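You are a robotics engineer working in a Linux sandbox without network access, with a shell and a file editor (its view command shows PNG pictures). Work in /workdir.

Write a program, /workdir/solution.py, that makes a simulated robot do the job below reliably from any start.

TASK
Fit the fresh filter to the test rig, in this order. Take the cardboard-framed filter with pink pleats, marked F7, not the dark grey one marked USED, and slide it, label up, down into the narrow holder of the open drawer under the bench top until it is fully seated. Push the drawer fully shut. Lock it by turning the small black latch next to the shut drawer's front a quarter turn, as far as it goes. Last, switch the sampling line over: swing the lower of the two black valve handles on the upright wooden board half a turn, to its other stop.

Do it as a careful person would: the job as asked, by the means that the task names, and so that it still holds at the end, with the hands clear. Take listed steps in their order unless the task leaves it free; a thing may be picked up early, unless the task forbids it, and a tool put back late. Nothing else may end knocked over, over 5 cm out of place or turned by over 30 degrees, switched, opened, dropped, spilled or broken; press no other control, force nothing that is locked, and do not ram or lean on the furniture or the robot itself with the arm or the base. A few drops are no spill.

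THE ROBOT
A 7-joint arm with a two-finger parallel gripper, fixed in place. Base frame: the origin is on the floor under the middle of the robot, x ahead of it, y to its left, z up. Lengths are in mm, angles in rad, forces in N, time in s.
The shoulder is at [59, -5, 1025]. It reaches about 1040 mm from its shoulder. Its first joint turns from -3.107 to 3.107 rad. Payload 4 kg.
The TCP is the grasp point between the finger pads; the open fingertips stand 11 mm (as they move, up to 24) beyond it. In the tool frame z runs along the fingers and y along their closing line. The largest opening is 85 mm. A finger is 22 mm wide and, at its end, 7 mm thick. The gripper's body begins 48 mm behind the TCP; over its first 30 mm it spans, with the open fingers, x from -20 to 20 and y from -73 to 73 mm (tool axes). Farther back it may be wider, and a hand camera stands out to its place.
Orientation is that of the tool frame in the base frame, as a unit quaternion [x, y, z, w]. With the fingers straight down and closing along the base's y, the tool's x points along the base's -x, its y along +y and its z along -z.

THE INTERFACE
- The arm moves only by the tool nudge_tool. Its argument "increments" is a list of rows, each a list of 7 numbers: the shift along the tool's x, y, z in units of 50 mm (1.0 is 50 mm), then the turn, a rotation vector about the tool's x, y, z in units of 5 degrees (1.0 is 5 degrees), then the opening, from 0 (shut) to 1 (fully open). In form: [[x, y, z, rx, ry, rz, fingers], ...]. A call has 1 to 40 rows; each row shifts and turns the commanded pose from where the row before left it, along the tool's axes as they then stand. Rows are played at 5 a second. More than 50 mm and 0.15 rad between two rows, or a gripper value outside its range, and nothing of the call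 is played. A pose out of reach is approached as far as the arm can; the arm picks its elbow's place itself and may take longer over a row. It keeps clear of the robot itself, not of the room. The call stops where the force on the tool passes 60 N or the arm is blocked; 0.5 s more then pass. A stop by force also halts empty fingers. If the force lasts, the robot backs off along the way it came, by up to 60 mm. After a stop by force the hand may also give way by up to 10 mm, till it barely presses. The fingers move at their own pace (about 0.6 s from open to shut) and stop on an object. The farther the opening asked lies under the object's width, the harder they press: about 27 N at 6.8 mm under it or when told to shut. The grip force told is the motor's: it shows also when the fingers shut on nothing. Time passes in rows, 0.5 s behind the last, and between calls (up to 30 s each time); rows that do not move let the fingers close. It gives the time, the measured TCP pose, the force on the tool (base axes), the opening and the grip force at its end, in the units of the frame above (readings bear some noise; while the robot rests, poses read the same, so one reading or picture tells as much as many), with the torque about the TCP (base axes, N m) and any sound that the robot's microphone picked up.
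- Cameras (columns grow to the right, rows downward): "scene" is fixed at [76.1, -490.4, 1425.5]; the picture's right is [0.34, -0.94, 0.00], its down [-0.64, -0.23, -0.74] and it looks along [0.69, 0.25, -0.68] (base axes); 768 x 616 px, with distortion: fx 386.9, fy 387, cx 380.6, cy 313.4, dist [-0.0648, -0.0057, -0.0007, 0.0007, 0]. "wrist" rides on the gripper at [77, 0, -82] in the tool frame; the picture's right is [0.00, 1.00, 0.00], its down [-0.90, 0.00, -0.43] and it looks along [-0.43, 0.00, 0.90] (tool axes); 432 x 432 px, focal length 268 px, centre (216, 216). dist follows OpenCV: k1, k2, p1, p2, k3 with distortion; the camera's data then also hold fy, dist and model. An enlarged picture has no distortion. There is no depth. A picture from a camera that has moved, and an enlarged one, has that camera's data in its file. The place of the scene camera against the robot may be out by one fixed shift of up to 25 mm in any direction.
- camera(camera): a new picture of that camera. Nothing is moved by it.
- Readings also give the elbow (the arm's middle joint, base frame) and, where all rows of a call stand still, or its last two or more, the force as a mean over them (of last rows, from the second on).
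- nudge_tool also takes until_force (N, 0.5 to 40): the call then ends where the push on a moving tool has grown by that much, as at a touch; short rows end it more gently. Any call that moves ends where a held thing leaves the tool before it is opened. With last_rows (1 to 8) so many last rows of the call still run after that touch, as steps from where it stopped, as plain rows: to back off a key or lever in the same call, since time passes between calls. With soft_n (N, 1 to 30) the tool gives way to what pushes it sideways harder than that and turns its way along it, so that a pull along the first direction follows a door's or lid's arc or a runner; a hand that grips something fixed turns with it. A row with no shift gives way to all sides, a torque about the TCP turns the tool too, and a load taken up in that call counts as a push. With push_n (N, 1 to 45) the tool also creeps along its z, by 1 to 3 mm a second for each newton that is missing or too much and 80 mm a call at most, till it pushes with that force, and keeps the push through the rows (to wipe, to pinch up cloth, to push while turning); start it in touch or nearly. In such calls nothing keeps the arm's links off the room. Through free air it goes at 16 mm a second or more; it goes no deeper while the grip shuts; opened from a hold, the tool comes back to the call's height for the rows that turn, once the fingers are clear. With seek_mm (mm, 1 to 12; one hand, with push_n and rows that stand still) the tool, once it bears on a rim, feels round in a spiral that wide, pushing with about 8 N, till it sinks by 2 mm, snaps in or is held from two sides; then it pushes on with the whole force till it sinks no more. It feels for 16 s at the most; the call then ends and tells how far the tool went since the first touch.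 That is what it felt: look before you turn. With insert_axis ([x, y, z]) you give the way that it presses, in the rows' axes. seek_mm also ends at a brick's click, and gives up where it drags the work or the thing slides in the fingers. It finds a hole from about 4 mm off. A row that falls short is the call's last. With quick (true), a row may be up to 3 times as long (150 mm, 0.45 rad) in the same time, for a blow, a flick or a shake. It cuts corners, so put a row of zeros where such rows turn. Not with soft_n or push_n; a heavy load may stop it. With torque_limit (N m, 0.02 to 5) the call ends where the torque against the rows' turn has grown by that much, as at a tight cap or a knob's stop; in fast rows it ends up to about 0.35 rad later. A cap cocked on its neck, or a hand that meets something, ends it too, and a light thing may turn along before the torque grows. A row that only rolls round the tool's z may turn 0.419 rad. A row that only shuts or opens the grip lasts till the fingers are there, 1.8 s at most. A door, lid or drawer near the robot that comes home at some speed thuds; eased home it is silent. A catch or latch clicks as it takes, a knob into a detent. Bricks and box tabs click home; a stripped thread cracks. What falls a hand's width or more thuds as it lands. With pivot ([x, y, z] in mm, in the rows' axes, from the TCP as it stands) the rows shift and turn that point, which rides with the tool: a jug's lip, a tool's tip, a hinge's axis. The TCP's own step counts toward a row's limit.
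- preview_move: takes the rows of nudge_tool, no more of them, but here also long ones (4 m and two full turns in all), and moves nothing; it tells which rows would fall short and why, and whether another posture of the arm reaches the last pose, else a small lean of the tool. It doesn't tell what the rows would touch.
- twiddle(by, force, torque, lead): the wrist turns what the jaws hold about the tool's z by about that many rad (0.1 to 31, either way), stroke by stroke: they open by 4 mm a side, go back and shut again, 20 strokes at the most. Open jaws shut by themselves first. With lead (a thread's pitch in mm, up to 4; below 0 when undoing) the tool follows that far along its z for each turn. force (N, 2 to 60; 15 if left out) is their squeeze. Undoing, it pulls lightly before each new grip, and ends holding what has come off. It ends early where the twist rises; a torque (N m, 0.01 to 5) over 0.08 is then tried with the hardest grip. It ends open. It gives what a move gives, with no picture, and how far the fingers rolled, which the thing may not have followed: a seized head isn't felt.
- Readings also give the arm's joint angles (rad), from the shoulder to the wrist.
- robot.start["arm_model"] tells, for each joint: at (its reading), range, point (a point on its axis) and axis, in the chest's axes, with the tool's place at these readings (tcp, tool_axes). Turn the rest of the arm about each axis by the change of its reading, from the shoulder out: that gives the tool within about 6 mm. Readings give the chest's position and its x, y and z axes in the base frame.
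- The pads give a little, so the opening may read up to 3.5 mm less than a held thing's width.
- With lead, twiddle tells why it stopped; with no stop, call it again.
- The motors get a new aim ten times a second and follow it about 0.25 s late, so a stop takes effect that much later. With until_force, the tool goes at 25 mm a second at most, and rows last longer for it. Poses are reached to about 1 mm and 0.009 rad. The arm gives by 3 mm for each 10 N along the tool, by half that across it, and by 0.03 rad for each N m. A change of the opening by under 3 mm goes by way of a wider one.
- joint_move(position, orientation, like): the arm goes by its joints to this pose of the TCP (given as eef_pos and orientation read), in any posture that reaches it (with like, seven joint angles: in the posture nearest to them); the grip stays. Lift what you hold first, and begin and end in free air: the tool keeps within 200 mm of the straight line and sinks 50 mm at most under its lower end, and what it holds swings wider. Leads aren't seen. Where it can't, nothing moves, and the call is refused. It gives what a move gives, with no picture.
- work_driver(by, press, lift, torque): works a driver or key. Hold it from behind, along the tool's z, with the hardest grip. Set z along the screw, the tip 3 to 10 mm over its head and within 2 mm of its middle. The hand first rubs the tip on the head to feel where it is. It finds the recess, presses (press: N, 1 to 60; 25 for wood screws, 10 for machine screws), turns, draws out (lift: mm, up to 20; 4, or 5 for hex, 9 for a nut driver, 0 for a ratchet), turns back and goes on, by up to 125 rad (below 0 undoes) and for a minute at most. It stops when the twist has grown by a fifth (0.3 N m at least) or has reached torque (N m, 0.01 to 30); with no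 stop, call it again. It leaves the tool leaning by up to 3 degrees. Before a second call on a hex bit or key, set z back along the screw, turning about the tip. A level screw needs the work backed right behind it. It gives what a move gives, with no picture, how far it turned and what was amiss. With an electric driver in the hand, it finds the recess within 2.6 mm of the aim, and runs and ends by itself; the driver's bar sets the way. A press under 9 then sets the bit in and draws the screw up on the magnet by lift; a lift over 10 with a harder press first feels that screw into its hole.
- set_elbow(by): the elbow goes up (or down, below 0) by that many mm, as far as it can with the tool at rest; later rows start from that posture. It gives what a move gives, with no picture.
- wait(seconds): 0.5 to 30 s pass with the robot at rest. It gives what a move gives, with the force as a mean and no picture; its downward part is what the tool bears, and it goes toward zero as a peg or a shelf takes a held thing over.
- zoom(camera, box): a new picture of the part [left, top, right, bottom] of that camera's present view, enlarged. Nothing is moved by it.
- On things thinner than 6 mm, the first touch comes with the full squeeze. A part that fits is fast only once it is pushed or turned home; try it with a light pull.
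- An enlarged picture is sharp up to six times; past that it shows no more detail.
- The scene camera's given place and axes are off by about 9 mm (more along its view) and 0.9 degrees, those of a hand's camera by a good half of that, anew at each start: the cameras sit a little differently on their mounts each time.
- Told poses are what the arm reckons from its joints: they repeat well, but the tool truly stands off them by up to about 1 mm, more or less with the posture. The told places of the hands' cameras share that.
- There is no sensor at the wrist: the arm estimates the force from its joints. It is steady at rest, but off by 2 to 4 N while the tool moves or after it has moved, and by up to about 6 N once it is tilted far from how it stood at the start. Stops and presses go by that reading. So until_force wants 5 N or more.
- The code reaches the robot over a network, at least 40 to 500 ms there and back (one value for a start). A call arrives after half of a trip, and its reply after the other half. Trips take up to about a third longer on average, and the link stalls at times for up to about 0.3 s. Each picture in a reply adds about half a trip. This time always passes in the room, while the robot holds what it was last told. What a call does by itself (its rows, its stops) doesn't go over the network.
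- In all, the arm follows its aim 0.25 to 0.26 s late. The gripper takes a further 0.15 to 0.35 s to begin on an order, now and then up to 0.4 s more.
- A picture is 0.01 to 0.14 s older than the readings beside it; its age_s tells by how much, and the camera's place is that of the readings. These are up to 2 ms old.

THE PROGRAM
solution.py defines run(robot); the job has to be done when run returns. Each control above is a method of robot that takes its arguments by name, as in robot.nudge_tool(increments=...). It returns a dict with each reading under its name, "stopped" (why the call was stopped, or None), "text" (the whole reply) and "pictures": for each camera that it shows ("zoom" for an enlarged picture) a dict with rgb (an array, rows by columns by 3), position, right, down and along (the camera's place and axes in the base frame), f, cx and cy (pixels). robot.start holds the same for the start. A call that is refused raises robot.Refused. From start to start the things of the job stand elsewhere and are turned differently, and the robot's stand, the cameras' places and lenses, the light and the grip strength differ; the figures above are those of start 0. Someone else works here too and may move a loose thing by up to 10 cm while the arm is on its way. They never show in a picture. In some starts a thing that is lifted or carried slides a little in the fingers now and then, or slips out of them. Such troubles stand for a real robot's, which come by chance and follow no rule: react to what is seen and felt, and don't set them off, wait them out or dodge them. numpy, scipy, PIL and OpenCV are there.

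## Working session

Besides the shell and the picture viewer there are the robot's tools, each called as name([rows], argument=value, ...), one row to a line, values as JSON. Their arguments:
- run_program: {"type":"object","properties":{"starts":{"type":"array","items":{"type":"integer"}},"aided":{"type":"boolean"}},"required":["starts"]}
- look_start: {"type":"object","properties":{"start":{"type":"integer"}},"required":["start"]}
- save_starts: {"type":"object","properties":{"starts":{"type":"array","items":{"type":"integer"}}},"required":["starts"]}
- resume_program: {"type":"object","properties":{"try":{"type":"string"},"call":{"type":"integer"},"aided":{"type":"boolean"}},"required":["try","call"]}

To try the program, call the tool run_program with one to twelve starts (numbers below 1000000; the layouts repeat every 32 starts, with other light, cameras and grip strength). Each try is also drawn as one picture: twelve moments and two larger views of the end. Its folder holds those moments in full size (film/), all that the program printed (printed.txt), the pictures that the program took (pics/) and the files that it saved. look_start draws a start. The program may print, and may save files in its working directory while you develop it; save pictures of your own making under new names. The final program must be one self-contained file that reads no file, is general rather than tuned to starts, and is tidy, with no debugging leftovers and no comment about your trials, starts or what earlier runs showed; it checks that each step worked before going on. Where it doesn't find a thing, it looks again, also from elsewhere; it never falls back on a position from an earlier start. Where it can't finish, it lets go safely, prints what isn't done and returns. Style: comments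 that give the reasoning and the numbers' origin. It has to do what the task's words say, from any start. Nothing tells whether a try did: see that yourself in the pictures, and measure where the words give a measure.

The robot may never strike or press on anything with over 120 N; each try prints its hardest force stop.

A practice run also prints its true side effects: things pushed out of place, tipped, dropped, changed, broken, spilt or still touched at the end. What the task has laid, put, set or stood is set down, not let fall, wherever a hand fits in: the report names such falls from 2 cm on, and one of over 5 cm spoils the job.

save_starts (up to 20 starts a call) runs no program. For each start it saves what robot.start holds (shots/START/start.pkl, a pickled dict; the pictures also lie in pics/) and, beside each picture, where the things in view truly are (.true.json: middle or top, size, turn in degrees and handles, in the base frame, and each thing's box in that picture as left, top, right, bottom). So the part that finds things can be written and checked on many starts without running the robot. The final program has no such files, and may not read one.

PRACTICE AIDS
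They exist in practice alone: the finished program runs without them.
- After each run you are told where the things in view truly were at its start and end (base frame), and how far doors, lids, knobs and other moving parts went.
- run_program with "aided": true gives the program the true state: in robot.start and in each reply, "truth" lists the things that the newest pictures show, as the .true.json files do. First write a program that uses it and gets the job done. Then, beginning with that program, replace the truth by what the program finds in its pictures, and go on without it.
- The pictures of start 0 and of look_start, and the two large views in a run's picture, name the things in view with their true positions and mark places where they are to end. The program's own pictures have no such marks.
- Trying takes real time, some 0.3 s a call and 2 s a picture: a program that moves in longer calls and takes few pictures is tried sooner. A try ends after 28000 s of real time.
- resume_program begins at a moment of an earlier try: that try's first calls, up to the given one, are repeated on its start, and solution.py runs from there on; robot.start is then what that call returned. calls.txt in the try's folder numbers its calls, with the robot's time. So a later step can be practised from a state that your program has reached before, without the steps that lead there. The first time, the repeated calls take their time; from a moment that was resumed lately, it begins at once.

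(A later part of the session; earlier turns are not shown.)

View /workdir/pics/m.png

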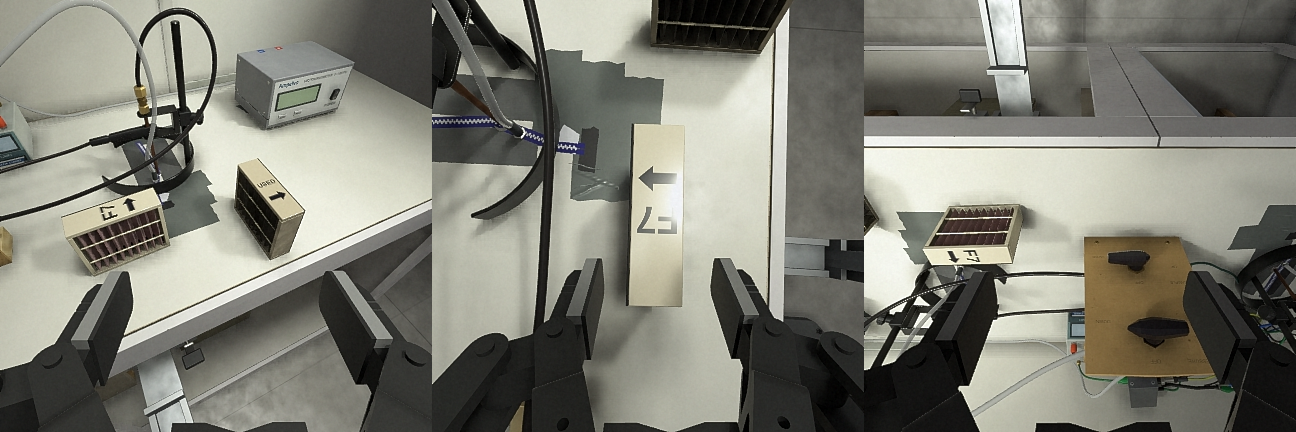

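run_program(starts=[29,17,5,6,7,8,9,10,11,12,13,14], aided=true)

```text
start 29: the program ran to its end; ended at 176 s after 69 calls; force stops 0; side effects: none; picture: runs/011_start29/film.png
truly, at the start (base frame, mm): fine filter middle [589.0, 546.0, 950.0], turned 24.0 degrees; holder in the filter drawer top [541.0, 258.0, 695.0], turned -45.0 degrees; filter drawer middle [470.0, 190.0, 717.0], slid to 390.0 (shut 0.0, open 390.0); drawer latch middle [663.0, 287.0, 755.0], turned to 90.0 degrees (shut 0.0, open 90.0); lower sample valve middle [594.0, 612.0, 972.0], turned to -90.0 degrees (shut -90.0, open 90.0)
truly, at the end (base frame, mm): lower sample valve middle [582.0, 625.0, 972.0], turned to 90.0 degrees (shut -90.0, open 90.0); upper pressure valve middle [584.0, 622.0, 1089.0], turned to 90.0 degrees (shut -90.0, open 90.0); valve board middle [619.0, 652.0, 1018.0], turned -46.0 degrees; board earth clip middle [564.0, 717.0, 946.0], turned -46.0 degrees; downstream earth lead middle [762.0, 608.0, 994.0]; diluter tube middle [707.0, 737.0, 1004.0]; upstream sample tube middle [520.0, 822.0, 1074.0]; board earth lead middle [531.0, 818.0, 914.0]; downstream pressure tube middle [815.0, 488.0, 1099.0]; upstream clamp knob middle [493.0, 862.0, 1006.0], turned to 0.0 degrees (shut 0.0, open 180.0); upstream pressure tube middle [442.0, 859.0, 1090.0]; valve earth lead middle [640.0, 875.0, 1000.0]; downstream sample tube middle [848.0, 451.0, 1042.0]; front blue clip middle [742.0, 848.0, 1031.0], turned -45.0 degrees; upstream probe carriage middle [464.0, 907.0, 993.0], slid to -0.0 (shut -20.0, open 40.0); clear key middle [783.0, 800.0, 920.0], slid to -0.0 (shut 0.0, open 2.0)
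truly, parts that move: filter drawer slides from 0 (shut) to 390 (open) mm: 390 at the start, -0 to 390 on the way, -0 at the end; drawer latch turns from 0 (shut) to 90 (open) degrees: 90 at the start, -0 to 90 on the way, 0 at the end; lower sample valve turns from -90 (shut) to 90 (open) degrees: -90 at the start, -90 to 90 on the way, 90 at the end; upper pressure valve turns from -90 (shut) to 90 (open) degrees: 90 at the start, 90 to 90 on the way, 90 at the end; downstream clamp knob turns from 0 (shut) to 180 (open) degrees: 0 at the start, 0 to 0 on the way, 0 at the end; downstream probe carriage slides from -20 (shut) to 40 (open) mm: -0 at the start, -0 to -0 on the way, -0 at the end; purge key slides from 0 (shut) to 2 (open) mm: -0 at the start, -0 to -0 on the way, -0 at the end; upstream clamp knob turns from 0 (shut) to 180 (open) degrees: 0 at the start, 0 to 0 on the way, 0 at the end
The filter is seated, the drawer shut and locked, and the valve switched.

start 17: the program ran to its end; ended at 173 s after 73 calls; force stops 0; side effects: none; picture: runs/011_start17/film.png
truly, at the start (base frame, mm): fine filter middle [536.0, 225.0, 950.0], turned -144.0 degrees; holder in the filter drawer top [541.0, -95.0, 695.0], turned -45.0 degrees; filter drawer middle [470.0, -164.0, 717.0], slid to 390.0 (shut 0.0, open 390.0); drawer latch middle [663.0, -67.0, 755.0], turned to 90.0 degrees (shut 0.0, open 90.0); lower sample valve middle [594.0, 258.0, 972.0], turned to -90.0 degrees (shut -90.0, open 90.0); upper pressure valve middle [582.0, 270.0, 1089.0], turned to 90.0 degrees (shut -90.0, open 90.0); upstream pressure tube middle [440.0, 505.0, 1090.0]; upstream sample tube middle [519.0, 469.0, 1074.0]; board earth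 clip middle [561.0, 364.0, 946.0], turned -45.0 degrees; valve board middle [617.0, 300.0, 1018.0], turned -45.0 degrees; upstream clamp knob middle [493.0, 508.0, 1006.0], turned to 0.0 degrees (shut 0.0, open 180.0); upstream probe carriage middle [464.0, 553.0, 993.0], slid to -0.0 (shut -20.0, open 40.0); board earth lead middle [529.0, 464.0, 913.0]
truly, at the end (base frame, mm): filter drawer middle [746.0, 112.0, 717.0], slid to -0.0 (shut 0.0, open 390.0); drawer latch middle [659.0, -64.0, 750.0], turned to -0.0 degrees (shut 0.0, open 90.0); lower sample valve middle [580.0, 271.0, 972.0], turned to 90.0 degrees (shut -90.0, open 90.0); upper pressure valve middle [581.0, 269.0, 1089.0], turned to 90.0 degrees (shut -90.0, open 90.0); valve board middle [617.0, 299.0, 1018.0], turned -46.0 degrees; downstream earth lead middle [760.0, 253.0, 995.0]; diluter tube middle [705.0, 383.0, 1003.0]; upstream sample tube middle [519.0, 468.0, 1074.0]; clogged filter middle [705.0, 30.0, 950.0], turned -45.0 degrees; downstream pressure tube middle [814.0, 134.0, 1098.0]; upstream clamp knob middle [493.0, 508.0, 1006.0], turned to 0.0 degrees (shut 0.0, open 180.0); upstream pressure tube middle [440.0, 505.0, 1090.0]; valve earth lead middle [639.0, 521.0, 1000.0]; downstream sample tube middle [846.0, 97.0, 1042.0]; upstream probe carriage middle [464.0, 553.0, 993.0], slid to -0.0 (shut -20.0, open 40.0); downstream earth clip middle [897.0, 143.0, 995.0], turned -45.0 degrees
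truly, parts that move: filter drawer slides from 0 (shut) to 390 (open) mm: 390 at the start, -0 to 390 on the way, -0 at the end; drawer latch turns from 0 (shut) to 90 (open) degrees: 90 at the start, -0 to 90 on the way, -0 at the end; lower sample valve turns from -90 (shut) to 90 (open) degrees: -90 at the start, -90 to 90 on the way, 90 at the end; upper pressure valve turns from -90 (shut) to 90 (open) degrees: 90 at the start, 90 to 90 on the way, 90 at the end; upstream clamp knob turns from 0 (shut) to 180 (open) degrees: 0 at the start, 0 to 0 on the way, 0 at the end; upstream probe carriage slides from -20 (shut) to 40 (open) mm: -0 at the start, -0 to -0 on the way, -0 at the end; downstream probe carriage slides from -20 (shut) to 40 (open) mm: -0 at the start, -0 to -0 on the way, -0 at the end; downstream clamp knob turns from 0 (shut) to 180 (open) degrees: 0 at the start, 0 to 0 on the way, 0 at the end
The filter is seated, the drawer shut and locked, and the valve switched.

start 5: the program ran to its end; ended at 164 s after 63 calls; force stops 0; side effects: none; picture: runs/011_start5/film.png
truly, at the start (base frame, mm): fine filter middle [625.0, 279.0, 950.0], turned 66.0 degrees; holder in the filter drawer top [682.0, -24.0, 695.0], turned -45.0 degrees; filter drawer middle [612.0, -93.0, 717.0], slid to 390.0 (shut 0.0, open 390.0); drawer latch middle [804.0, 4.0, 755.0], turned to 90.0 degrees (shut 0.0, open 90.0); lower sample valve middle [736.0, 329.0, 972.0], turned to -90.0 degrees (shut -90.0, open 90.0); upper pressure valve middle [724.0, 341.0, 1089.0], turned to 90.0 degrees (shut -90.0, open 90.0); clogged filter middle [814.0, 134.0, 950.0], turned -45.0 degrees
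truly, at the end (base frame, mm): filter drawer middle [888.0, 183.0, 717.0], slid to -0.0 (shut 0.0, open 390.0); drawer latch middle [801.0, 7.0, 750.0], turned to -0.0 degrees (shut 0.0, open 90.0); lower sample valve middle [722.0, 343.0, 972.0], turned to 90.0 degrees (shut -90.0, open 90.0); upper pressure valve middle [723.0, 341.0, 1089.0], turned to 90.0 degrees (shut -90.0, open 90.0); valve board middle [758.0, 371.0, 1018.0], turned -45.0 degrees; board earth clip middle [702.0, 435.0, 946.0], turned -45.0 degrees; downstream earth lead middle [902.0, 325.0, 995.0]; diluter tube middle [847.0, 455.0, 1004.0]; clogged filter middle [814.0, 134.0, 950.0], turned -45.0 degrees; upstream sample tube middle [660.0, 540.0, 1074.0]; board earth lead middle [670.0, 535.0, 913.0]; upstream clamp knob middle [635.0, 579.0, 1006.0], turned to 0.0 degrees (shut 0.0, open 180.0); downstream pressure tube middle [956.0, 207.0, 1099.0]; upstream pressure tube middle [581.0, 576.0, 1090.0]; valve earth lead middle [780.0, 594.0, 1000.0]; downstream sample tube middle [988.0, 170.0, 1041.0]
truly, parts that move: filter drawer slides from 0 (shut) to 390 (open) mm: 390 at the start, -0 to 390 on the way, -0 at the end; drawer latch turns from 0 (shut) to 90 (open) degrees: 90 at the start, -0 to 90 on the way, -0 at the end; lower sample valve turns from -90 (shut) to 90 (open) degrees: -90 at the start, -90 to 90 on the way, 90 at the end; upper pressure valve turns from -90 (shut) to 90 (open) degrees: 90 at the start, 90 to 90 on the way, 90 at the end; upstream clamp knob turns from 0 (shut) to 180 (open) degrees: 0 at the start, 0 to 0 on the way, 0 at the end; upstream probe carriage slides from -20 (shut) to 40 (open) mm: -0 at the start, -0 to -0 on the way, -0 at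 the end; downstream probe carriage slides from -20 (shut) to 40 (open) mm: -0 at the start, -0 to -0 on the way, -0 at the end; downstream clamp knob turns from 0 (shut) to 180 (open) degrees: 0 at the start, 0 to 0 on the way, 0 at the end
The filter is seated, the drawer shut and locked, and the valve switched.

start 6: the program ran to its end; ended at 192 s after 65 calls; force stops 0; side effects: none; picture: runs/011_start6/film.png
truly, at the start (base frame, mm): fine filter middle [517.0, 386.0, 950.0], turned 95.0 degrees; holder in the filter drawer top [650.0, 215.0, 695.0], turned 0.0 degrees; filter drawer middle [649.0, 117.0, 717.0], slid to 390.0 (shut 0.0, open 390.0); drawer latch middle [716.0, 321.0, 755.0], turned to 90.0 degrees (shut 0.0, open 90.0); lower sample valve middle [438.0, 503.0, 972.0], turned to -90.0 degrees (shut -90.0, open 90.0); upstream pressure tube middle [154.0, 568.0, 1090.0]; upstream sample tube middle [235.0, 598.0, 1074.0]; upstream clamp knob middle [190.0, 608.0, 1006.0], turned to 0.0 degrees (shut 0.0, open 180.0); upper pressure valve middle [421.0, 502.0, 1089.0], turned to 90.0 degrees (shut -90.0, open 90.0); board earth clip middle [339.0, 554.0, 946.0], turned 0.0 degrees; upstream probe carriage middle [137.0, 620.0, 993.0], slid to -0.0 (shut -20.0, open 40.0); board earth lead middle [246.0, 602.0, 913.0]; upstream probe stand middle [93.0, 638.0, 1025.0], turned 0.0 degrees; valve board middle [424.0, 549.0, 1018.0], turned 0.0 degrees; upstream earth clip middle [63.0, 627.0, 997.0], turned 0.0 degrees; valve earth lead middle [282.0, 722.0, 1000.0]
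truly, at the end (base frame, mm): filter drawer middle [649.0, 507.0, 717.0], slid to -0.0 (shut 0.0, open 390.0); drawer latch middle [711.0, 321.0, 750.0], turned to 0.1 degrees (shut 0.0, open 90.0); lower sample valve middle [420.0, 501.0, 972.0], turned to 90.0 degrees (shut -90.0, open 90.0); upper pressure valve middle [423.0, 501.0, 1089.0], turned to 90.0 degrees (shut -90.0, open 90.0); valve board middle [425.0, 547.0, 1018.0], turned 1.0 degrees; board earth clip middle [340.0, 551.0, 946.0], turned 1.0 degrees; downstream earth lead middle [558.0, 617.0, 995.0]; upstream sample tube middle [236.0, 597.0, 1073.0]; board earth lead middle [246.0, 601.0, 915.0]; downstream pressure tube middle [681.0, 572.0, 1099.0]; upstream clamp knob middle [190.0, 608.0, 1006.0], turned to 0.0 degrees (shut 0.0, open 180.0); upstream pressure tube middle [154.0, 566.0, 1090.0]; valve earth lead middle [282.0, 720.0, 1000.0]; downstream sample tube middle [730.0, 569.0, 1041.0]; front blue clip middle [375.0, 774.0, 1031.0], turned 0.0 degrees; upstream probe carriage middle [137.0, 620.0, 993.0], slid to -0.0 (shut -20.0, open 40.0)
truly, parts that move: filter drawer slides from 0 (shut) to 390 (open) mm: 390 at the start, -0 to 390 on the way, -0 at the end; drawer latch turns from 0 (shut) to 90 (open) degrees: 90 at the start, -0 to 90 on the way, 0.1 at the end; lower sample valve turns from -90 (shut) to 90 (open) degrees: -90 at the start, -90 to 90 on the way, 90 at the end; upstream clamp knob turns from 0 (shut) to 180 (open) degrees: 0 at the start, 0 to 0 on the way, 0 at the end; upper pressure valve turns from -90 (shut) to 90 (open) degrees: 90 at the start, 90 to 90 on the way, 90 at the end; upstream probe carriage slides from -20 (shut) to 40 (open) mm: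 -0 at the start, -0 to -0 on the way, -0 at the end; downstream probe carriage slides from -20 (shut) to 40 (open) mm: -0 at the start, -0 to -0 on the way, -0 at the end; downstream clamp knob turns from 0 (shut) to 180 (open) degrees: 0 at the start, 0 to 0 on the way, 0 at the end
The filter is seated, the drawer shut and locked, and the valve switched.

start 7: the program ran to its end; ended at 172 s after 66 calls; force stops 0; side effects: none; picture: runs/011_start7/film.png
truly, at the start (base frame, mm): fine filter middle [490.0, -495.0, 950.0], turned -159.0 degrees; holder in the filter drawer top [315.0, -550.0, 695.0], turned -90.0 degrees; filter drawer middle [217.0, -549.0, 717.0], slid to 390.0 (shut 0.0, open 390.0); drawer latch middle [421.0, -616.0, 755.0], turned to 90.0 degrees (shut 0.0, open 90.0); lower sample valve middle [603.0, -338.0, 972.0], turned to -90.0 degrees (shut -90.0, open 90.0); upper pressure valve middle [602.0, -321.0, 1089.0], turned to 90.0 degrees (shut -90.0, open 90.0); board earth clip middle [654.0, -239.0, 946.0], turned -90.0 degrees; valve board middle [649.0, -324.0, 1018.0], turned -90.0 degrees; upstream sample tube middle [698.0, -136.0, 1074.0]; upstream pressure tube middle [668.0, -54.0, 1090.0]; upstream clamp knob middle [708.0, -90.0, 1006.0], turned to 0.0 degrees (shut 0.0, open 180.0); board earth lead middle [702.0, -146.0, 913.0]; upstream probe carriage middle [720.0, -37.0, 993.0], slid to -0.0 (shut -20.0, open 40.0); diluter tube middle [770.0, -328.0, 1004.0]; upstream probe stand middle [738.0, 7.0, 1025.0], turned -90.0 degrees; downstream earth lead middle [718.0, -458.0, 995.0]
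truly, at the end (base frame, mm): filter drawer middle [607.0, -549.0, 717.0], slid to -0.0 (shut 0.0, open 390.0); drawer latch middle [421.0, -611.0, 750.0], turned to 0.0 degrees (shut 0.0, open 90.0); lower sample valve middle [603.0, -318.0, 972.0], turned to 90.0 degrees (shut -90.0, open 90.0); upper pressure valve middle [603.0, -321.0, 1089.0], turned to 90.0 degrees (shut -90.0, open 90.0); valve board middle [649.0, -325.0, 1018.0], turned -91.0 degrees; downstream earth lead middle [718.0, -459.0, 995.0]; diluter tube middle [770.0, -329.0, 1004.0]; upstream sample tube middle [699.0, -136.0, 1074.0]; board earth lead middle [704.0, -147.0, 913.0]; downstream pressure tube middle [671.0, -581.0, 1098.0]; upstream clamp knob middle [708.0, -90.0, 1006.0], turned to 0.0 degrees (shut 0.0, open 180.0); upstream pressure tube middle [670.0, -55.0, 1090.0]; valve earth lead middle [822.0, -184.0, 1000.0]; downstream sample tube middle [667.0, -630.0, 1042.0]; front blue clip middle [874.0, -275.0, 1031.0], turned -90.0 degrees; upstream probe carriage middle [720.0, -37.0, 993.0], slid to -0.0 (shut -20.0, open 40.0)
truly, parts that move: filter drawer slides from 0 (shut) to 390 (open) mm: 390 at the start, -0 to 390 on the way, -0 at the end; drawer latch turns from 0 (shut) to 90 (open) degrees: 90 at the start, -0 to 90 on the way, 0 at the end; lower sample valve turns from -90 (shut) to 90 (open) degrees: -90 at the start, -90 to 90 on the way, 90 at the end; upper pressure valve turns from -90 (shut) to 90 (open) degrees: 90 at the start, 90 to 90 on the way, 90 at the end; upstream clamp knob turns from 0 (shut) to 180 (open) degrees: 0 at the start, 0 to 0 on the way, 0 at the end; upstream probe carriage slides from -20 (shut) to 40 (open) mm: -0 at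 the start, -0 to -0 on the way, -0 at the end; downstream clamp knob turns from 0 (shut) to 180 (open) degrees: 0 at the start, 0 to 0 on the way, 0 at the end; downstream probe carriage slides from -20 (shut) to 40 (open) mm: -0 at the start, -0 to -0 on the way, -0 at the end
The filter is seated, the drawer shut and locked, and the valve switched.

start 8: the program ran to its end; ended at 206 s after 65 calls; force stops 0; side effects: none; picture: runs/011_start8/film.png
truly, at the start (base frame, mm): fine filter middle [465.0, 617.0, 950.0], turned 114.0 degrees; holder in the filter drawer top [400.0, 365.0, 695.0], turned 0.0 degrees; filter drawer middle [399.0, 267.0, 717.0], slid to 390.0 (shut 0.0, open 390.0); drawer latch middle [466.0, 471.0, 755.0], turned to 90.0 degrees (shut 0.0, open 90.0); lower sample valve middle [188.0, 653.0, 972.0], turned to -90.0 degrees (shut -90.0, open 90.0); upper pressure valve middle [171.0, 652.0, 1089.0], turned to 90.0 degrees (shut -90.0, open 90.0); valve board middle [174.0, 699.0, 1018.0], turned 0.0 degrees
truly, at the end (base frame, mm): filter drawer middle [399.0, 657.0, 717.0], slid to -0.0 (shut 0.0, open 390.0); drawer latch middle [461.0, 471.0, 750.0], turned to -0.0 degrees (shut 0.0, open 90.0); lower sample valve middle [168.0, 653.0, 972.0], turned to 90.0 degrees (shut -90.0, open 90.0); upper pressure valve middle [170.0, 653.0, 1089.0], turned to 90.0 degrees (shut -90.0, open 90.0); valve board middle [174.0, 699.0, 1018.0], turned -1.0 degrees; downstream earth lead middle [308.0, 768.0, 995.0]; upstream sample tube middle [-14.0, 749.0, 1074.0]; board earth lead middle [-4.0, 753.0, 912.0]; downstream pressure tube middle [430.0, 722.0, 1098.0]; upstream clamp knob middle [-60.0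, 758.0, 1006.0], turned to 0.0 degrees (shut 0.0, open 180.0); upstream pressure tube middle [-96.0, 720.0, 1090.0]; valve earth lead middle [33.0, 872.0, 1000.0]; downstream sample tube middle [479.0, 718.0, 1041.0]; upstream probe carriage middle [-113.0, 770.0, 993.0], slid to -0.0 (shut -20.0, open 40.0); downstream earth clip middle [483.0, 786.0, 995.0], turned 0.0 degrees; port cap middle [283.0, 936.0, 990.0], turned 0.0 degrees
truly, parts that move: filter drawer slides from 0 (shut) to 390 (open) mm: 390 at the start, -0 to 390 on the way, -0 at the end; drawer latch turns from 0 (shut) to 90 (open) degrees: 90 at the start, -0 to 90 on the way, -0 at the end; lower sample valve turns from -90 (shut) to 90 (open) degrees: -90 at the start, -90 to 90 on the way, 90 at the end; upper pressure valve turns from -90 (shut) to 90 (open) degrees: 90 at the start, 90 to 90 on the way, 90 at the end; downstream probe carriage slides from -20 (shut) to 40 (open) mm: -0 at the start, -0 to -0 on the way, -0 at the end; downstream clamp knob turns from 0 (shut) to 180 (open) degrees: 0 at the start, 0 to 0 on the way, 0 at the end; upstream clamp knob turns from 0 (shut) to 180 (open) degrees: 0 at the start, 0 to 0 on the way, 0 at the end; upstream probe carriage slides from -20 (shut) to 40 (open) mm: -0 at the start, -0 to -0 on the way, -0 at the end
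The filter is seated, the drawer shut and locked, and the valve switched.

start 9: the program ran to its end; ended at 204 s after 73 calls; force stops 0; side effects: none; picture: runs/011_start9/film.png
truly, at the start (base frame, mm): fine filter middle [793.0, 261.0, 950.0], turned -45.0 degrees; holder in the filter drawer top [612.0, 117.0, 695.0], turned -45.0 degrees; filter drawer middle [541.0, 48.0, 717.0], slid to 390.0 (shut 0.0, open 390.0); drawer latch middle [733.0, 145.0, 755.0], turned to 90.0 degrees (shut 0.0, open 90.0); lower sample valve middle [665.0, 471.0, 972.0], turned to -90.0 degrees (shut -90.0, open 90.0)
truly, at the end (base frame, mm): filter drawer middle [817.0, 324.0, 717.0], slid to -0.0 (shut 0.0, open 390.0); lower sample valve middle [652.0, 485.0, 972.0], turned to 90.0 degrees (shut -90.0, open 90.0); upper pressure valve middle [654.0, 483.0, 1089.0], turned to 90.0 degrees (shut -90.0, open 90.0); valve board middle [690.0, 512.0, 1018.0], turned -47.0 degrees; downstream earth lead middle [832.0, 466.0, 995.0]; upstream sample tube middle [592.0, 682.0, 1074.0]; board earth lead middle [603.0, 677.0, 913.0]; downstream pressure tube middle [885.0, 346.0, 1098.0]; upstream clamp knob middle [564.0, 720.0, 1006.0], turned to 0.0 degrees (shut 0.0, open 180.0); upstream pressure tube middle [514.0, 719.0, 1090.0]; valve earth lead middle [711.0, 734.0, 1000.0]; downstream sample tube middle [917.0, 309.0, 1042.0]; upstream probe carriage middle [535.0, 766.0, 993.0], slid to -0.0 (shut -20.0, open 40.0); downstream earth clip middle [968.0, 356.0, 995.0], turned -45.0 degrees; port cap middle [932.0, 604.0, 990.0], turned -45.0 degrees; upstream probe stand middle [517.0, 810.0, 1025.0], turned -45.0 degrees
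truly, parts that move: filter drawer slides from 0 (shut) to 390 (open) mm: 390 at the start, -0 to 390 on the way, -0 at the end; drawer latch turns from 0 (shut) to 90 (open) degrees: 90 at the start, -0 to 90 on the way, -0 at the end; lower sample valve turns from -90 (shut) to 90 (open) degrees: -90 at the start, -90 to 90 on the way, 90 at the end; upper pressure valve turns from -90 (shut) to 90 (open) degrees: 90 at the start, 90 to 90 on the way, 90 at the end; downstream clamp knob turns from 0 (shut) to 180 (open) degrees: 0 at the start, 0 to 0 on the way, 0 at the end; downstream probe carriage slides from -20 (shut) to 40 (open) mm: -0 at the start, -0 to -0 on the way, -0 at the end; upstream clamp knob turns from 0 (shut) to 180 (open) degrees: 0 at the start, 0 to 0 on the way, 0 at the end; upstream probe carriage slides from -20 (shut) to 40 (open) mm: -0 at the start, -0 to -0 on the way, -0 at the end
The filter is seated, the drawer shut and locked, and the valve switched.

start 10: the program ran to its end; ended at 195 s after 82 calls; force stops 0; side effects: filter fine is still touched; picture: runs/011_start10/film.png
truly, at the start (base frame, mm): fine filter middle [258.0, -753.0, 950.0], turned 72.0 degrees; holder in the filter drawer top [258.0, -470.0, 695.0], turned -135.0 degrees; filter drawer middle [190.0, -400.0, 717.0], slid to 390.0 (shut 0.0, open 390.0); drawer latch middle [287.0, -592.0, 755.0], turned to 90.0 degrees (shut 0.0, open 90.0); lower sample valve middle [612.0, -523.0, 972.0], turned to -90.0 degrees (shut -90.0, open 90.0)
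truly, at the end (base frame, mm): fine filter middle [170.0, -656.0, 955.0], turned 70.0 degrees; holder in the filter drawer top [258.0, -470.0, 695.0], turned -135.0 degrees; filter drawer middle [190.0, -400.0, 717.0], slid to 390.0 (shut 0.0, open 390.0); drawer latch middle [287.0, -592.0, 755.0], turned to 90.0 degrees (shut 0.0, open 90.0); lower sample valve middle [612.0, -523.0, 972.0], turned to -90.0 degrees (shut -90.0, open 90.0); clogged filter middle [188.0, -830.0, 950.0], turned -135.0 degrees; downstream sample tube middle [453.0, -776.0, 1041.0]; downstream clamp knob middle [389.0, -900.0, 1011.0], turned to 0.0 degrees (shut 0.0, open 180.0); downstream probe carriage middle [440.0, -872.0, 997.0], slid to -0.0 (shut -20.0, open 40.0); downstream pressure tube middle [490.0, -744.0, 1099.0]; downstream probe stand middle [495.0, -873.0, 1025.0], turned -135.0 degrees; downstream earth clip middle [497.0, -826.0, 995.0], turned -135.0 degrees; downstream earth lead middle [608.0, -690.0, 995.0]
truly, parts that move: filter drawer slides from 0 (shut) to 390 (open) mm: 390 at the start, 389.6 to 390 on the way, 390 at the end; drawer latch turns from 0 (shut) to 90 (open) degrees: 90 at the start, 90 to 90 on the way, 90 at the end; lower sample valve turns from -90 (shut) to 90 (open) degrees: -90 at the start, -90 to -90 on the way, -90 at the end; upper pressure valve turns from -90 (shut) to 90 (open) degrees: 90 at the start, 90 to 90 on the way, 90 at the end; downstream clamp knob turns from 0 (shut) to 180 (open) degrees: 0 at the start, 0 to 0 on the way, 0 at the end; downstream probe carriage slides from -20 (shut) to 40 (open) mm: -0 at the start, -0 to -0 on the way, -0 at the end; manometer zero key slides from 0 (shut) to 2 (open) mm: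 -0 at the start, -0 to -0 on the way, -0 at the end; manometer hold key slides from 0 (shut) to 2 (open) mm: -0 at the start, -0 to -0 on the way, -0 at the end
Stopped: a move didn't get there: it is out of reach. Not done: fitting the filter, shutting the drawer, locking it, switching the valve.
The filter couldn't be set down and is still held.

start 11: the program ran to its end; ended at 186 s after 64 calls; force stops 0; side effects: none; picture: runs/011_start11/film.png
truly, at the start (base frame, mm): fine filter middle [641.0, 54.0, 950.0], turned 177.0 degrees; holder in the filter drawer top [612.0, -166.0, 695.0], turned -45.0 degrees; filter drawer middle [541.0, -235.0, 717.0], slid to 390.0 (shut 0.0, open 390.0); drawer latch middle [733.0, -138.0, 755.0], turned to 90.0 degrees (shut 0.0, open 90.0); lower sample valve middle [665.0, 187.0, 972.0], turned to -90.0 degrees (shut -90.0, open 90.0); upstream pressure tube middle [510.0, 435.0, 1090.0]; upstream sample tube middle [590.0, 398.0, 1074.0]; upper pressure valve middle [653.0, 199.0, 1089.0], turned to 90.0 degrees (shut -90.0, open 90.0); upstream clamp knob middle [564.0, 437.0, 1006.0], turned to 0.0 degrees (shut 0.0, open 180.0); board earth clip middle [631.0, 293.0, 946.0], turned -45.0 degrees; upstream probe carriage middle [535.0, 483.0, 993.0], slid to -0.0 (shut -20.0, open 40.0); board earth lead middle [599.0, 393.0, 913.0]; valve board middle [688.0, 230.0, 1018.0], turned -45.0 degrees; upstream probe stand middle [517.0, 527.0, 1025.0], turned -45.0 degrees; valve earth lead middle [710.0, 452.0, 1000.0]; blue lead middle [562.0, 627.0, 958.0]
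truly, at the end (base frame, mm): filter drawer middle [817.0, 41.0, 717.0], slid to -0.0 (shut 0.0, open 390.0); drawer latch middle [730.0, -134.0, 750.0], turned to 0.0 degrees (shut 0.0, open 90.0); lower sample valve middle [651.0, 203.0, 972.0], turned to 90.0 degrees (shut -90.0, open 90.0); upper pressure valve middle [653.0, 201.0, 1089.0], turned to 90.0 degrees (shut -90.0, open 90.0); valve board middle [688.0, 231.0, 1018.0], turned -46.0 degrees; downstream earth lead middle [832.0, 184.0, 995.0]; upstream sample tube middle [590.0, 399.0, 1074.0]; clogged filter middle [776.0, -41.0, 950.0], turned -45.0 degrees; board earth lead middle [600.0, 394.0, 912.0]; downstream pressure tube middle [885.0, 65.0, 1098.0]; upstream clamp knob middle [564.0, 437.0, 1006.0], turned to 0.0 degrees (shut 0.0, open 180.0); upstream pressure tube middle [511.0, 436.0, 1090.0]; valve earth lead middle [710.0, 453.0, 1000.0]; downstream sample tube middle [917.0, 28.0, 1041.0]; front blue clip middle [813.0, 424.0, 1031.0], turned -45.0 degrees; upstream probe carriage middle [535.0, 483.0, 993.0], slid to -0.0 (shut -20.0, open 40.0)
truly, parts that move: filter drawer slides from 0 (shut) to 390 (open) mm: 390 at the start, -0 to 390 on the way, -0 at the end; drawer latch turns from 0 (shut) to 90 (open) degrees: 90 at the start, -0 to 90 on the way, 0 at the end; lower sample valve turns from -90 (shut) to 90 (open) degrees: -90 at the start, -90 to 90 on the way, 90 at the end; upper pressure valve turns from -90 (shut) to 90 (open) degrees: 90 at the start, 90 to 90 on the way, 90 at the end; upstream clamp knob turns from 0 (shut) to 180 (open) degrees: 0 at the start, 0 to 0 on the way, 0 at the end; upstream probe carriage slides from -20 (shut) to 40 (open) mm: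 -0 at the start, -0 to -0 on the way, -0 at the end; downstream probe carriage slides from -20 (shut) to 40 (open) mm: -0 at the start, -0 to -0 on the way, -0 at the end; downstream clamp knob turns from 0 (shut) to 180 (open) degrees: 0 at the start, 0 to 0 on the way, 0 at the end
The filter is seated, the drawer shut and locked, and the valve switched.

start 12: the program ran to its end; ended at 179 s after 66 calls; force stops 0; side effects: none; picture: runs/011_start12/film.png
truly, at the start (base frame, mm): fine filter middle [283.0, 708.0, 950.0], turned 105.0 degrees; holder in the filter drawer top [400.0, 465.0, 695.0], turned 0.0 degrees; filter drawer middle [399.0, 367.0, 717.0], slid to 390.0 (shut 0.0, open 390.0); drawer latch middle [466.0, 571.0, 755.0], turned to 90.0 degrees (shut 0.0, open 90.0); lower sample valve middle [188.0, 753.0, 972.0], turned to -90.0 degrees (shut -90.0, open 90.0)
truly, at the end (base frame, mm): filter drawer middle [399.0, 757.0, 717.0], slid to -0.0 (shut 0.0, open 390.0); drawer latch middle [461.0, 571.0, 750.0], turned to -0.0 degrees (shut 0.0, open 90.0); lower sample valve middle [168.0, 754.0, 972.0], turned to 90.0 degrees (shut -90.0, open 90.0); upper pressure valve middle [170.0, 753.0, 1089.0], turned to 90.0 degrees (shut -90.0, open 90.0); valve board middle [174.0, 800.0, 1018.0], turned -1.0 degrees; downstream earth lead middle [308.0, 868.0, 995.0]; upstream sample tube middle [-15.0, 849.0, 1074.0]; board earth lead middle [-4.0, 853.0, 912.0]; clogged filter middle [444.0, 670.0, 950.0], turned 0.0 degrees; downstream pressure tube middle [430.0, 822.0, 1098.0]; upstream clamp knob middle [-60.0, 858.0, 1006.0], turned to 0.0 degrees (shut 0.0, open 180.0); upstream pressure tube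 middle [-96.0, 819.0, 1090.0]; valve earth lead middle [32.0, 972.0, 1000.0]; downstream sample tube middle [479.0, 818.0, 1041.0]; upstream probe carriage middle [-113.0, 870.0, 993.0], slid to -0.0 (shut -20.0, open 40.0); port cap middle [283.0, 1036.0, 990.0], turned 0.0 degrees
truly, parts that move: filter drawer slides from 0 (shut) to 390 (open) mm: 390 at the start, -0 to 390 on the way, -0 at the end; drawer latch turns from 0 (shut) to 90 (open) degrees: 90 at the start, -0 to 90 on the way, -0 at the end; lower sample valve turns from -90 (shut) to 90 (open) degrees: -90 at the start, -90 to 90 on the way, 90 at the end; upper pressure valve turns from -90 (shut) to 90 (open) degrees: 90 at the start, 90 to 90 on the way, 90 at the end; downstream probe carriage slides from -20 (shut) to 40 (open) mm: -0 at the start, -0 to -0 on the way, -0 at the end; downstream clamp knob turns from 0 (shut) to 180 (open) degrees: 0 at the start, 0 to 0 on the way, 0 at the end; upstream clamp knob turns from 0 (shut) to 180 (open) degrees: 0 at the start, 0 to 0 on the way, 0 at the end; upstream probe carriage slides from -20 (shut) to 40 (open) mm: -0 at the start, -0 to -0 on the way, -0 at the end
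The filter is seated, the drawer shut and locked, and the valve switched.

start 13: the program ran to its end; ended at 228 s after 80 calls; force stops 0; side effects: none; picture: runs/011_start13/film.png
truly, at the start (base frame, mm): fine filter middle [539.0, 453.0, 950.0], turned -179.0 degrees; holder in the filter drawer top [541.0, 188.0, 695.0], turned -45.0 degrees; filter drawer middle [470.0, 119.0, 717.0], slid to 390.0 (shut 0.0, open 390.0); drawer latch middle [663.0, 216.0, 755.0], turned to 90.0 degrees (shut 0.0, open 90.0); lower sample valve middle [594.0, 541.0, 972.0], turned to -90.0 degrees (shut -90.0, open 90.0); upper pressure valve middle [582.0, 553.0, 1089.0], turned to 90.0 degrees (shut -90.0, open 90.0)
truly, at the end (base frame, mm): filter drawer middle [746.0, 395.0, 717.0], slid to -0.0 (shut 0.0, open 390.0); lower sample valve middle [580.0, 555.0, 972.0], turned to 90.0 degrees (shut -90.0, open 90.0); upper pressure valve middle [582.0, 553.0, 1089.0], turned to 90.0 degrees (shut -90.0, open 90.0); valve board middle [617.0, 584.0, 1018.0], turned -46.0 degrees; board earth clip middle [562.0, 648.0, 946.0], turned -46.0 degrees; downstream earth lead middle [761.0, 537.0, 995.0]; diluter tube middle [706.0, 667.0, 1004.0]; upstream sample tube middle [519.0, 752.0, 1074.0]; clogged filter middle [691.0, 327.0, 950.0], turned -45.0 degrees; board earth lead middle [529.0, 747.0, 912.0]; downstream pressure tube middle [814.0, 419.0, 1098.0]; upstream clamp knob middle [493.0, 791.0, 1006.0], turned to 0.0 degrees (shut 0.0, open 180.0); upstream pressure tube middle [440.0, 789.0, 1090.0]; valve earth lead middle [639.0, 806.0, 1000.0]; downstream sample tube middle [847.0, 382.0, 1041.0]; front blue clip middle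 [742.0, 778.0, 1031.0], turned -45.0 degrees
truly, parts that move: filter drawer slides from 0 (shut) to 390 (open) mm: 390 at the start, -0 to 390 on the way, -0 at the end; drawer latch turns from 0 (shut) to 90 (open) degrees: 90 at the start, -0 to 90 on the way, -0 at the end; lower sample valve turns from -90 (shut) to 90 (open) degrees: -90 at the start, -90 to 90 on the way, 90 at the end; upper pressure valve turns from -90 (shut) to 90 (open) degrees: 90 at the start, 90 to 90 on the way, 90 at the end; upstream clamp knob turns from 0 (shut) to 180 (open) degrees: 0 at the start, 0 to 0 on the way, 0 at the end; downstream probe carriage slides from -20 (shut) to 40 (open) mm: -0 at the start, -0 to -0 on the way, -0 at the end; downstream clamp knob turns from 0 (shut) to 180 (open) degrees: 0 at the start, 0 to 0 on the way, 0 at the end; clear key slides from 0 (shut) to 2 (open) mm: -0 at the start, -0 to -0 on the way, -0 at the end
The filter is seated, the drawer shut and locked, and the valve switched.

start 14: the program ran to its end; ended at 188 s after 72 calls; force stops 0; side effects: none; picture: runs/011_start14/film.png
truly, at the start (base frame, mm): fine filter middle [801.0, -295.0, 950.0], turned -144.0 degrees; holder in the filter drawer top [565.0, -200.0, 695.0], turned -90.0 degrees; filter drawer middle [467.0, -199.0, 717.0], slid to 390.0 (shut 0.0, open 390.0); drawer latch middle [671.0, -266.0, 755.0], turned to 90.0 degrees (shut 0.0, open 90.0); lower sample valve middle [853.0, 12.0, 972.0], turned to -90.0 degrees (shut -90.0, open 90.0)
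truly, at the end (base frame, mm): filter drawer middle [857.0, -199.0, 717.0], slid to -0.0 (shut 0.0, open 390.0); drawer latch middle [671.0, -261.0, 750.0], turned to 0.0 degrees (shut 0.0, open 90.0); lower sample valve middle [853.0, 32.0, 972.0], turned to 89.9 degrees (shut -90.0, open 90.0); upper pressure valve middle [853.0, 29.0, 1089.0], turned to 90.0 degrees (shut -90.0, open 90.0); valve board middle [899.0, 24.0, 1018.0], turned -92.0 degrees; downstream earth lead middle [967.0, -109.0, 995.0]; diluter tube middle [1020.0, 21.0, 1004.0]; upstream sample tube middle [950.0, 214.0, 1074.0]; board earth lead middle [954.0, 203.0, 913.0]; downstream pressure tube middle [920.0, -231.0, 1098.0]; upstream clamp knob middle [958.0, 260.0, 1006.0], turned to 0.0 degrees (shut 0.0, open 180.0); upstream pressure tube middle [921.0, 295.0, 1090.0]; valve earth lead middle [1071.0, 166.0, 1000.0]; downstream sample tube middle [917.0, -280.0, 1042.0]; front blue clip middle [1124.0, 74.0, 1031.0], turned -90.0 degrees; upstream probe carriage middle [970.0, 313.0, 993.0], slid to -0.0 (shut -20.0, open 40.0)
truly, parts that move: filter drawer slides from 0 (shut) to 390 (open) mm: 390 at the start, -0 to 390 on the way, -0 at the end; drawer latch turns from 0 (shut) to 90 (open) degrees: 90 at the start, -0 to 90 on the way, 0 at the end; lower sample valve turns from -90 (shut) to 90 (open) degrees: -90 at the start, -90 to 89.9 on the way, 89.9 at the end; upper pressure valve turns from -90 (shut) to 90 (open) degrees: 90 at the start, 90 to 90 on the way, 90 at the end; downstream clamp knob turns from 0 (shut) to 180 (open) degrees: 0 at the start, 0 to 0 on the way, 0 at the end; downstream probe carriage slides from -20 (shut) to 40 (open) mm: -0 at the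 start, -0 to -0 on the way, -0 at the end; upstream clamp knob turns from 0 (shut) to 180 (open) degrees: 0 at the start, 0 to 0 on the way, 0 at the end; upstream probe carriage slides from -20 (shut) to 40 (open) mm: -0 at the start, -0 to -0 on the way, -0 at the end
The filter is seated, the drawer shut and locked, and the valve switched.
```

```bash
cd /workdir; tail -n +12 runs/011_start10/log.txt | cut -c1-190; grep -H TROUBLE runs/011*/log.txt | grep -v start10
```

```text
  #6 joint 0 t23 [-199.7  -61.9 1197.1] F [ 0.3  0.7 -0.2] op 85.3  
go cpu12 201 ways; cost 0.8  q [-0.38, 0.46, 1.04, 0.98, -0.53, 1.66, -2.71]
  #7 camera
learn ('[ 294.8 -600.2    0. ] r[  -0.    -0.  -134.9]', '[ 0.6 -4.7  6. ] r[ 0.1 -0.6  0.5]')
labels {} TRUE [134.2  81.9 950. ] r[  0.    0.  -63.1] tilt 0
  #8 joint 0 t29 [ 100.  -109.7 1157.7] F [ 0.4  2.8 -0.1] op 85.3  
go cpu15 158 ways; cost 0.7  q [-1.1, 0.55, 1.01, 1.05, -0.89, 1.56, -2.02]
  #9 camera
learn ('[ 294.8 -600.2    0. ] r[  -0.    -0.  -134.9]', '[ 0.5 -4.7  6. ] r[ 0.1 -0.6  0.5]')
labels {'F7': '[134.5  82.6 950. ] r[  0.   0. -63.]', 'USED': '[239.4  87.1 950. ] r[ 0.   0.  89.9]'} TRUE [134.2  81.9 950. ] r[  0.    0.  -63.1] tilt 0
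  #10 nudge 2 t34 [  99.8 -109.8 1157.5] F [ 0.5  2.3 -0.4] op 52.1  
  #11 joint 0 t37 [ 145.5   37.1 1061.6] F [ 0.2  3.  -1. ] op 52.5  
go cpu19 48 ways; cost 4.1 [ 0.  0. 34.] r[173.9   0.  -46.6] q [-1.37, 0.96, 0.75, 0.5, -1.1, 1.56, -1.75]
  #12 camera
labels {'F7': '[134.8  82.2 950. ] r[  0.    0.  -63.7]', 'USED': '[238.7  88.5 950. ] r[ 0.   0.  89.9]'} TRUE [134.2  81.9 950. ] r[  0.    0.  -63.1] tilt 0
  #13 nudge 22 t45 [124.2  78.5 984.9] F [ 1.3  3.5 -0.3] op 52.5  
  #14 nudge 2 t47 [123.6  77.9 985.3] F [ 0.9  4.  -0.5] op 35.9  
  #15 camera
  #16 nudge 3 t48 [ 124.7   78.3 1005.5] F [ 0.1  2.8 -2.1] op 35.9  
  #17 camera
in_hand moved [ 0.1 -0.2 -0.4] r[ 0.   0.1 -0. ] at [129.3  79.1 971.8] r[  6.9  -4.5 -63.5] TRUE [129.3  79.7 972. ] r[  0.    0.  -63.1] tilt 8
  #18 nudge 15 t53 [ -66.1 -104.9  952.1] F [ 0.1  1.4 -1. ] op 35.9  
  #19 camera
in_hand moved [-0.   0.1  0.4] r[-0.   0.1  0. ] at [ -66.1 -106.   918.5] r[  0.3   0.1 -90.1] TRUE [ -66.1 -106.7  918. ] r[ -0.   -0.  -90.1] tilt 0
  #20 nudge 6 t56 [ -66.1 -104.5  833.2] F [ 0.4  2.7 -1.1] op 35.9  
  #21 camera
in_hand moved [-0.3 -0.2 -0.1] r[ 0.  -0.3 -0.1] at [ -66.3 -105.3  799.5] r[  0.1  -0.1 -90.1] TRUE [ -66.1 -105.3  799. ] r[ -0.   -0.  -90.1] tilt 0
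  #22 nudge 2 t58 [ -66.  -115.4  830.5] F [ 0.6  1.7 -1.8] op 35.9  
  #23 camera
in_hand moved [-0.   0.1  0. ] r[-0.   0.1  0. ] at [ -66.4 -116.5  796.8] r[ -0.4  -0.  -90. ] TRUE [ -66.2 -116.6  797. ] r[ -0.   -0.  -90.1] tilt 0
  #24 nudge 15 t63 [ -65.9 -115.4  778.6] F [-0.6  2.   0.4] op 35.9  stopped in row 15: the force on the tool changed by as much as was ask
  #25 camera
in_hand None
TROUBLE the filter doesn't show in the fingers
  #26 nudge 33 t71 [ 123.9   77.9 1004. ] F [-0.4  2.6 -1.4] op 35.9  
  #27 nudge 7 t73 [123.9  78.3 985.1] F [0.3 2.7 6.6] op 35.9  
  #28 nudge 2 t75 [123.7  78.3 985.1] F [-0.3  3.5 -1.3] op 52.1  
  #29 nudge 6 t79 [ 122.4   76.4 1087. ] F [ 1.1  3.  -2.7] op 52.1  
  #30 nudge 2 t81 [ 122.4   76.4 1087.2] F [ 1.5  2.8 -2.7] op 84.8  
  #31 joint 0 t83 [ -48.6   69.  1182.5] F [ 1.6  2.5 -1.1] op 84.8  
  #32 joint 0 t85 [-200.2  -61.7 1196.7] F [ 0.6  1.8 -0.6] op 84.8  
go cpu26 201 ways; cost 0.3  q [-0.39, 0.45, 1.02, 0.98, -0.51, 1.66, -2.72]
  #33 camera
learn ('[ 294.8 -600.2    0. ] r[  -0.    -0.  -134.9]', '[ 0.6 -4.7  5.9] r[ 0.1 -0.6  0.5]')
labels {} TRUE [137.   83.3 950. ] r[  0.    0.  -63.1] tilt 0
  #34 joint 0 t91 [  99.8 -109.8 1157.1] F [ 0.2  2.2 -1.3] op 84.8  
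go cpu28 158 ways; cost 0.7  q [-1.11, 0.55, 0.97, 1.04, -0.87, 1.55, -2.04]
  #35 camera
learn ('[ 294.8 -600.2    0. ] r[  -0.   -0. -135.]', '[ 0.6 -4.7  5.9] r[ 0.1 -0.7  0.5]')
labels {'F7': '[137.   83.1 950. ] r[  0.    0.  -63.6]', 'USED': '[239.   86.8 950. ] r[ 0.   0.  89.9]'} TRUE [136.9  83.4 950. ] r[  0.   0. -63.] tilt 0
  #36 nudge 2 t95 [  99.6 -109.5 1157.4] F [ 0.6  2.2 -1.5] op 52.1  
  #37 joint 0 t99 [ 147.5   38.  1060.6] F [ 0.4  1.8 -1.8] op 52.1  
go cpu32 48 ways; cost 4.1 [ 0.  0. 34.] r[173.9   0.  -46.6] q [-1.37, 0.95, 0.73, 0.52, -1.08, 1.54, -1.76]
  #38 camera
labels {'F7': '[137.5  83.6 950. ] r[  0.    0.  -63.1]', 'USED': '[238.5  88.7 950. ] r[ 0.   0.  90.2]'} TRUE [136.9  83.4 950. ] r[  0.   0. -63.] tilt 0
  #39 nudge 21 t106 [125.8  77.4 985.6] F [ 1.3  2.8 -1.5] op 52.1  
  #40 nudge 2 t108 [126.   77.2 985.9] F [ 1.3  2.4 -1. ] op 35.9  
  #41 camera
  #42 nudge 3 t110 [ 127.5   78.3 1005.6] F [ 0.9  3.3 -2. ] op 35.9  
  #43 camera
in_hand moved [-0.2  0.1 -0.2] r[-0.  -0.1  0. ] at [131.6  81.2 971.4] r[  7.4  -4.5 -62.9] TRUE [131.3  80.6 972. ] r[  0.   0. -63.] tilt 9
  #44 nudge 15 t115 [ -66.2 -106.9  954.7] F [-0.2  2.6 -2.1] op 35.9  
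  #45 camera
in_hand moved [-0.  -0.4 -0.3] r[ 0.   0.  -0.1] at [ -66.5 -106.3  919.9] r[ -0.2  -0.2 -90.4] TRUE [ -66.1 -106.7  920. ] r[ -0.  -0. -91.] tilt 1
  #46 nudge 7 t118 [ -65.4 -105.4  834. ] F [ 0.1  1.7 -0.5] op 35.9  
  #47 camera
in_hand moved [0.5 0.1 0.2] r[-0.1 -0.1  0. ] at [ -65.3 -105.2  799.4] r[  0.2  -0.3 -89.7] TRUE [ -65.4 -104.6  800. ] r[ -0.  -0. -90.] tilt 1
  #48 nudge 2 t120 [ -66.4 -117.4  831.5] F [ 0.   1.8 -1.1] op 35.9  
  #49 camera
in_hand moved [-0.5  0.3 -0.1] r[-0.1  0.1  0.1] at [ -66.4 -116.7  796.7] r[ -0.3   0.2 -89.7] TRUE [ -66.1 -116.6  797. ] r[ -0.  -0. -90.] tilt 0
  #50 nudge 15 t125 [ -66.  -117.2  779.4] F [ 0.6  1.8 -0.5] op 35.9  stopped in row 15: the force on the tool changed by as much as was ask
  #51 camera
in_hand None
TROUBLE the filter doesn't show in the fingers
  #52 nudge 33 t133 [ 127.4   75.4 1006.7] F [-0.9  2.2 -2.4] op 35.9  
  #53 nudge 8 t135 [126.6  74.8 993. ] F [-0.4  3.4 -0.5] op 35.9  stopped in row 8: the force on the tool changed by as much as was aske
  #54 nudge 2 t136 [127.3  75.2 992.9] F [ 0.   3.7 -1.1] op 52.1  
  #55 nudge 6 t139 [ 125.2   73.6 1092.6] F [-0.3  3.5 -1.4] op 52.1  
  #56 nudge 2 t141 [ 125.2   73.6 1092.8] F [-0.3  3.5 -1.5] op 84.8  
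  #57 joint 0 t144 [-131.7  -47.3 1196.5] F [ 0.8  1.6 -1. ] op 84.8  
go cpu39 201 ways; cost 0.7  q [-0.96, 0.5, 0.35, 0.76, -0.37, 1.73, -2.32]
  #58 camera
learn ('[ 294.8 -600.3    0. ] r[  -0.   -0. -135.]', '[ 0.7 -4.7  5.9] r[ 0.1 -0.7  0.5]')
labels {} TRUE [139.  84. 950.] r[  0.   0. -64.] tilt 0
  #59 joint 0 t149 [ 100.6 -110.5 1157.5] F [ 0.1  2.3 -1.4] op 84.8  
go cpu42 158 ways; cost 0.8  q [-1.3, 0.47, 0.56, 1.04, -0.63, 1.43, -2.14]
  #60 camera
learn ('[ 294.7 -600.2    0. ] r[  -0.   -0. -135.]', '[ 0.7 -4.7  5.9] r[ 0.1 -0.7  0.5]')
labels {'F7': '[139.5  83.3 950. ] r[  0.   0. -64.]', 'USED': '[238.9  86.4 950. ] r[ 0.   0.  89.8]'} TRUE [139.   84.1 950. ] r[  0.   0. -64.] tilt 0
  #61 nudge 2 t153 [ 100.2 -110.3 1157.5] F [ 0.2  2.2 -1.4] op 52.1  
  #62 joint 0 t157 [ 149.9   37.8 1060.5] F [ 1.1  2.1 -1.6] op 52.1  
go cpu46 48 ways; cost 4.1 [ 0.  0. 34.] r[173.9   0.  -46.6] q [-1.42, 0.95, 0.53, 0.48, -0.91, 1.51, -1.8]
  #63 camera
labels {'F7': '[139.3  84.8 950. ] r[  0.    0.  -63.6]', 'USED': '[238.4  88.3 950. ] r[ 0.  0. 90.]'} TRUE [139.   84.1 950. ] r[  0.   0. -64.] tilt 0
  #64 nudge 22 t164 [127.9  80.6 986.2] F [ 0.2  3.  -1.8] op 52.1  
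  #65 nudge 2 t166 [127.9  80.5 986.3] F [-0.5  3.  -1.6] op 35.9  
  #66 camera
  #67 nudge 3 t168 [ 128.3   80.2 1005.8] F [-0.1  2.6 -2.9] op 35.9  
  #68 camera
in_hand moved [ 0.  -0.  -0.4] r[ 0.  0. -0.] at [133.2  81.2 971.1] r[  7.2  -4.4 -63.3] TRUE [134.   80.6 971. ] r[  0.   0. -63.] tilt 7
  #69 nudge 15 t172 [ -65.2 -104.3  953.5] F [ 1.1  2.  -2.4] op 35.9  
  #70 camera
in_hand moved [ 0.3  0.  -3.8] r[0.  4.2 0. ] at [ -65.2 -105.8  914.7] r[  3.5   3.3 -90.1] TRUE [ -65.4 -106.   912. ] r[ -0.  -0. -90.] tilt 3
  #71 nudge 6 t175 [ -65.8 -101.   837.5] F [ 0.9  2.6 -0.1] op 35.9  
  #72 camera
in_hand moved [ 0.9 -0.1 -2.3] r[ 0.   1.8 -0. ] at [ -65.6 -106.2  796.5] r[  2.    1.4 -89.8] TRUE [ -66.9 -104.6  794. ] r[ -0.  -0. -90.] tilt 1
  #73 nudge 1 t177 [ -66.3 -110.9  837.8] F [ 0.9  1.8 -0.9] op 35.9  
  #74 camera
in_hand moved [-1.7 -0.1 -1.9] r[ 0.  -1.1 -0. ] at [ -66.5 -116.1  795.2] r[ -1.1  -1.  -89.8] TRUE [ -66.9 -115.9  794. ] r[ -0.  -0. -90.] tilt 1
  #75 nudge 1 t179 [ -66.4 -112.3  839.7] F [ 1.5  2.3 -1.7] op 35.9  
  #76 camera
in_hand moved [-0.3 -0.   0. ] r[ 0.1  0.2 -0. ] at [ -66.8 -116.4  797. ] r[ -0.2   0.2 -90.4] TRUE [ -66.1 -116.7  796. ] r[ -0.  -0. -90.] tilt 0
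  #77 nudge 15 t184 [ -65.1 -112.6  788.7] F [1.  1.6 0.4] op 35.9  stopped in row 15: the force on the tool changed by as much as was ask
  #78 camera
in_hand moved [ 1.4  0.  16. ] r[-0.  26.2 -0. ] at [ -65.4 -118.1  762. ] r[ 20.5  20.5 -88.8] TRUE [ -65.4 -117.4  745. ] r[ -0.  -0. -90.] tilt 0
proud 43.9
  #79 nudge 4 t186 [ -66.4 -112.6  823.2] F [ 0.   2.  -2.5] op 35.9  
  #80 camera
in_hand None
TROUBLE the filter doesn't show in the fingers
  #81 nudge 34 t194 [120.5 -38.3 993.8] F [ -3.7 -10.5   3.7] op 35.9  
TROUBLE a move didn't get there: it is out of reach
  #82 nudge 10 t195 [118.3 -29.  994.7] F [ -3.8 -12.4   6.3] op 35.9  
TROUBLE a move didn't get there: it is out of reach
runs/011_start13/log.txt:TROUBLE the filter slid in the fingers
```

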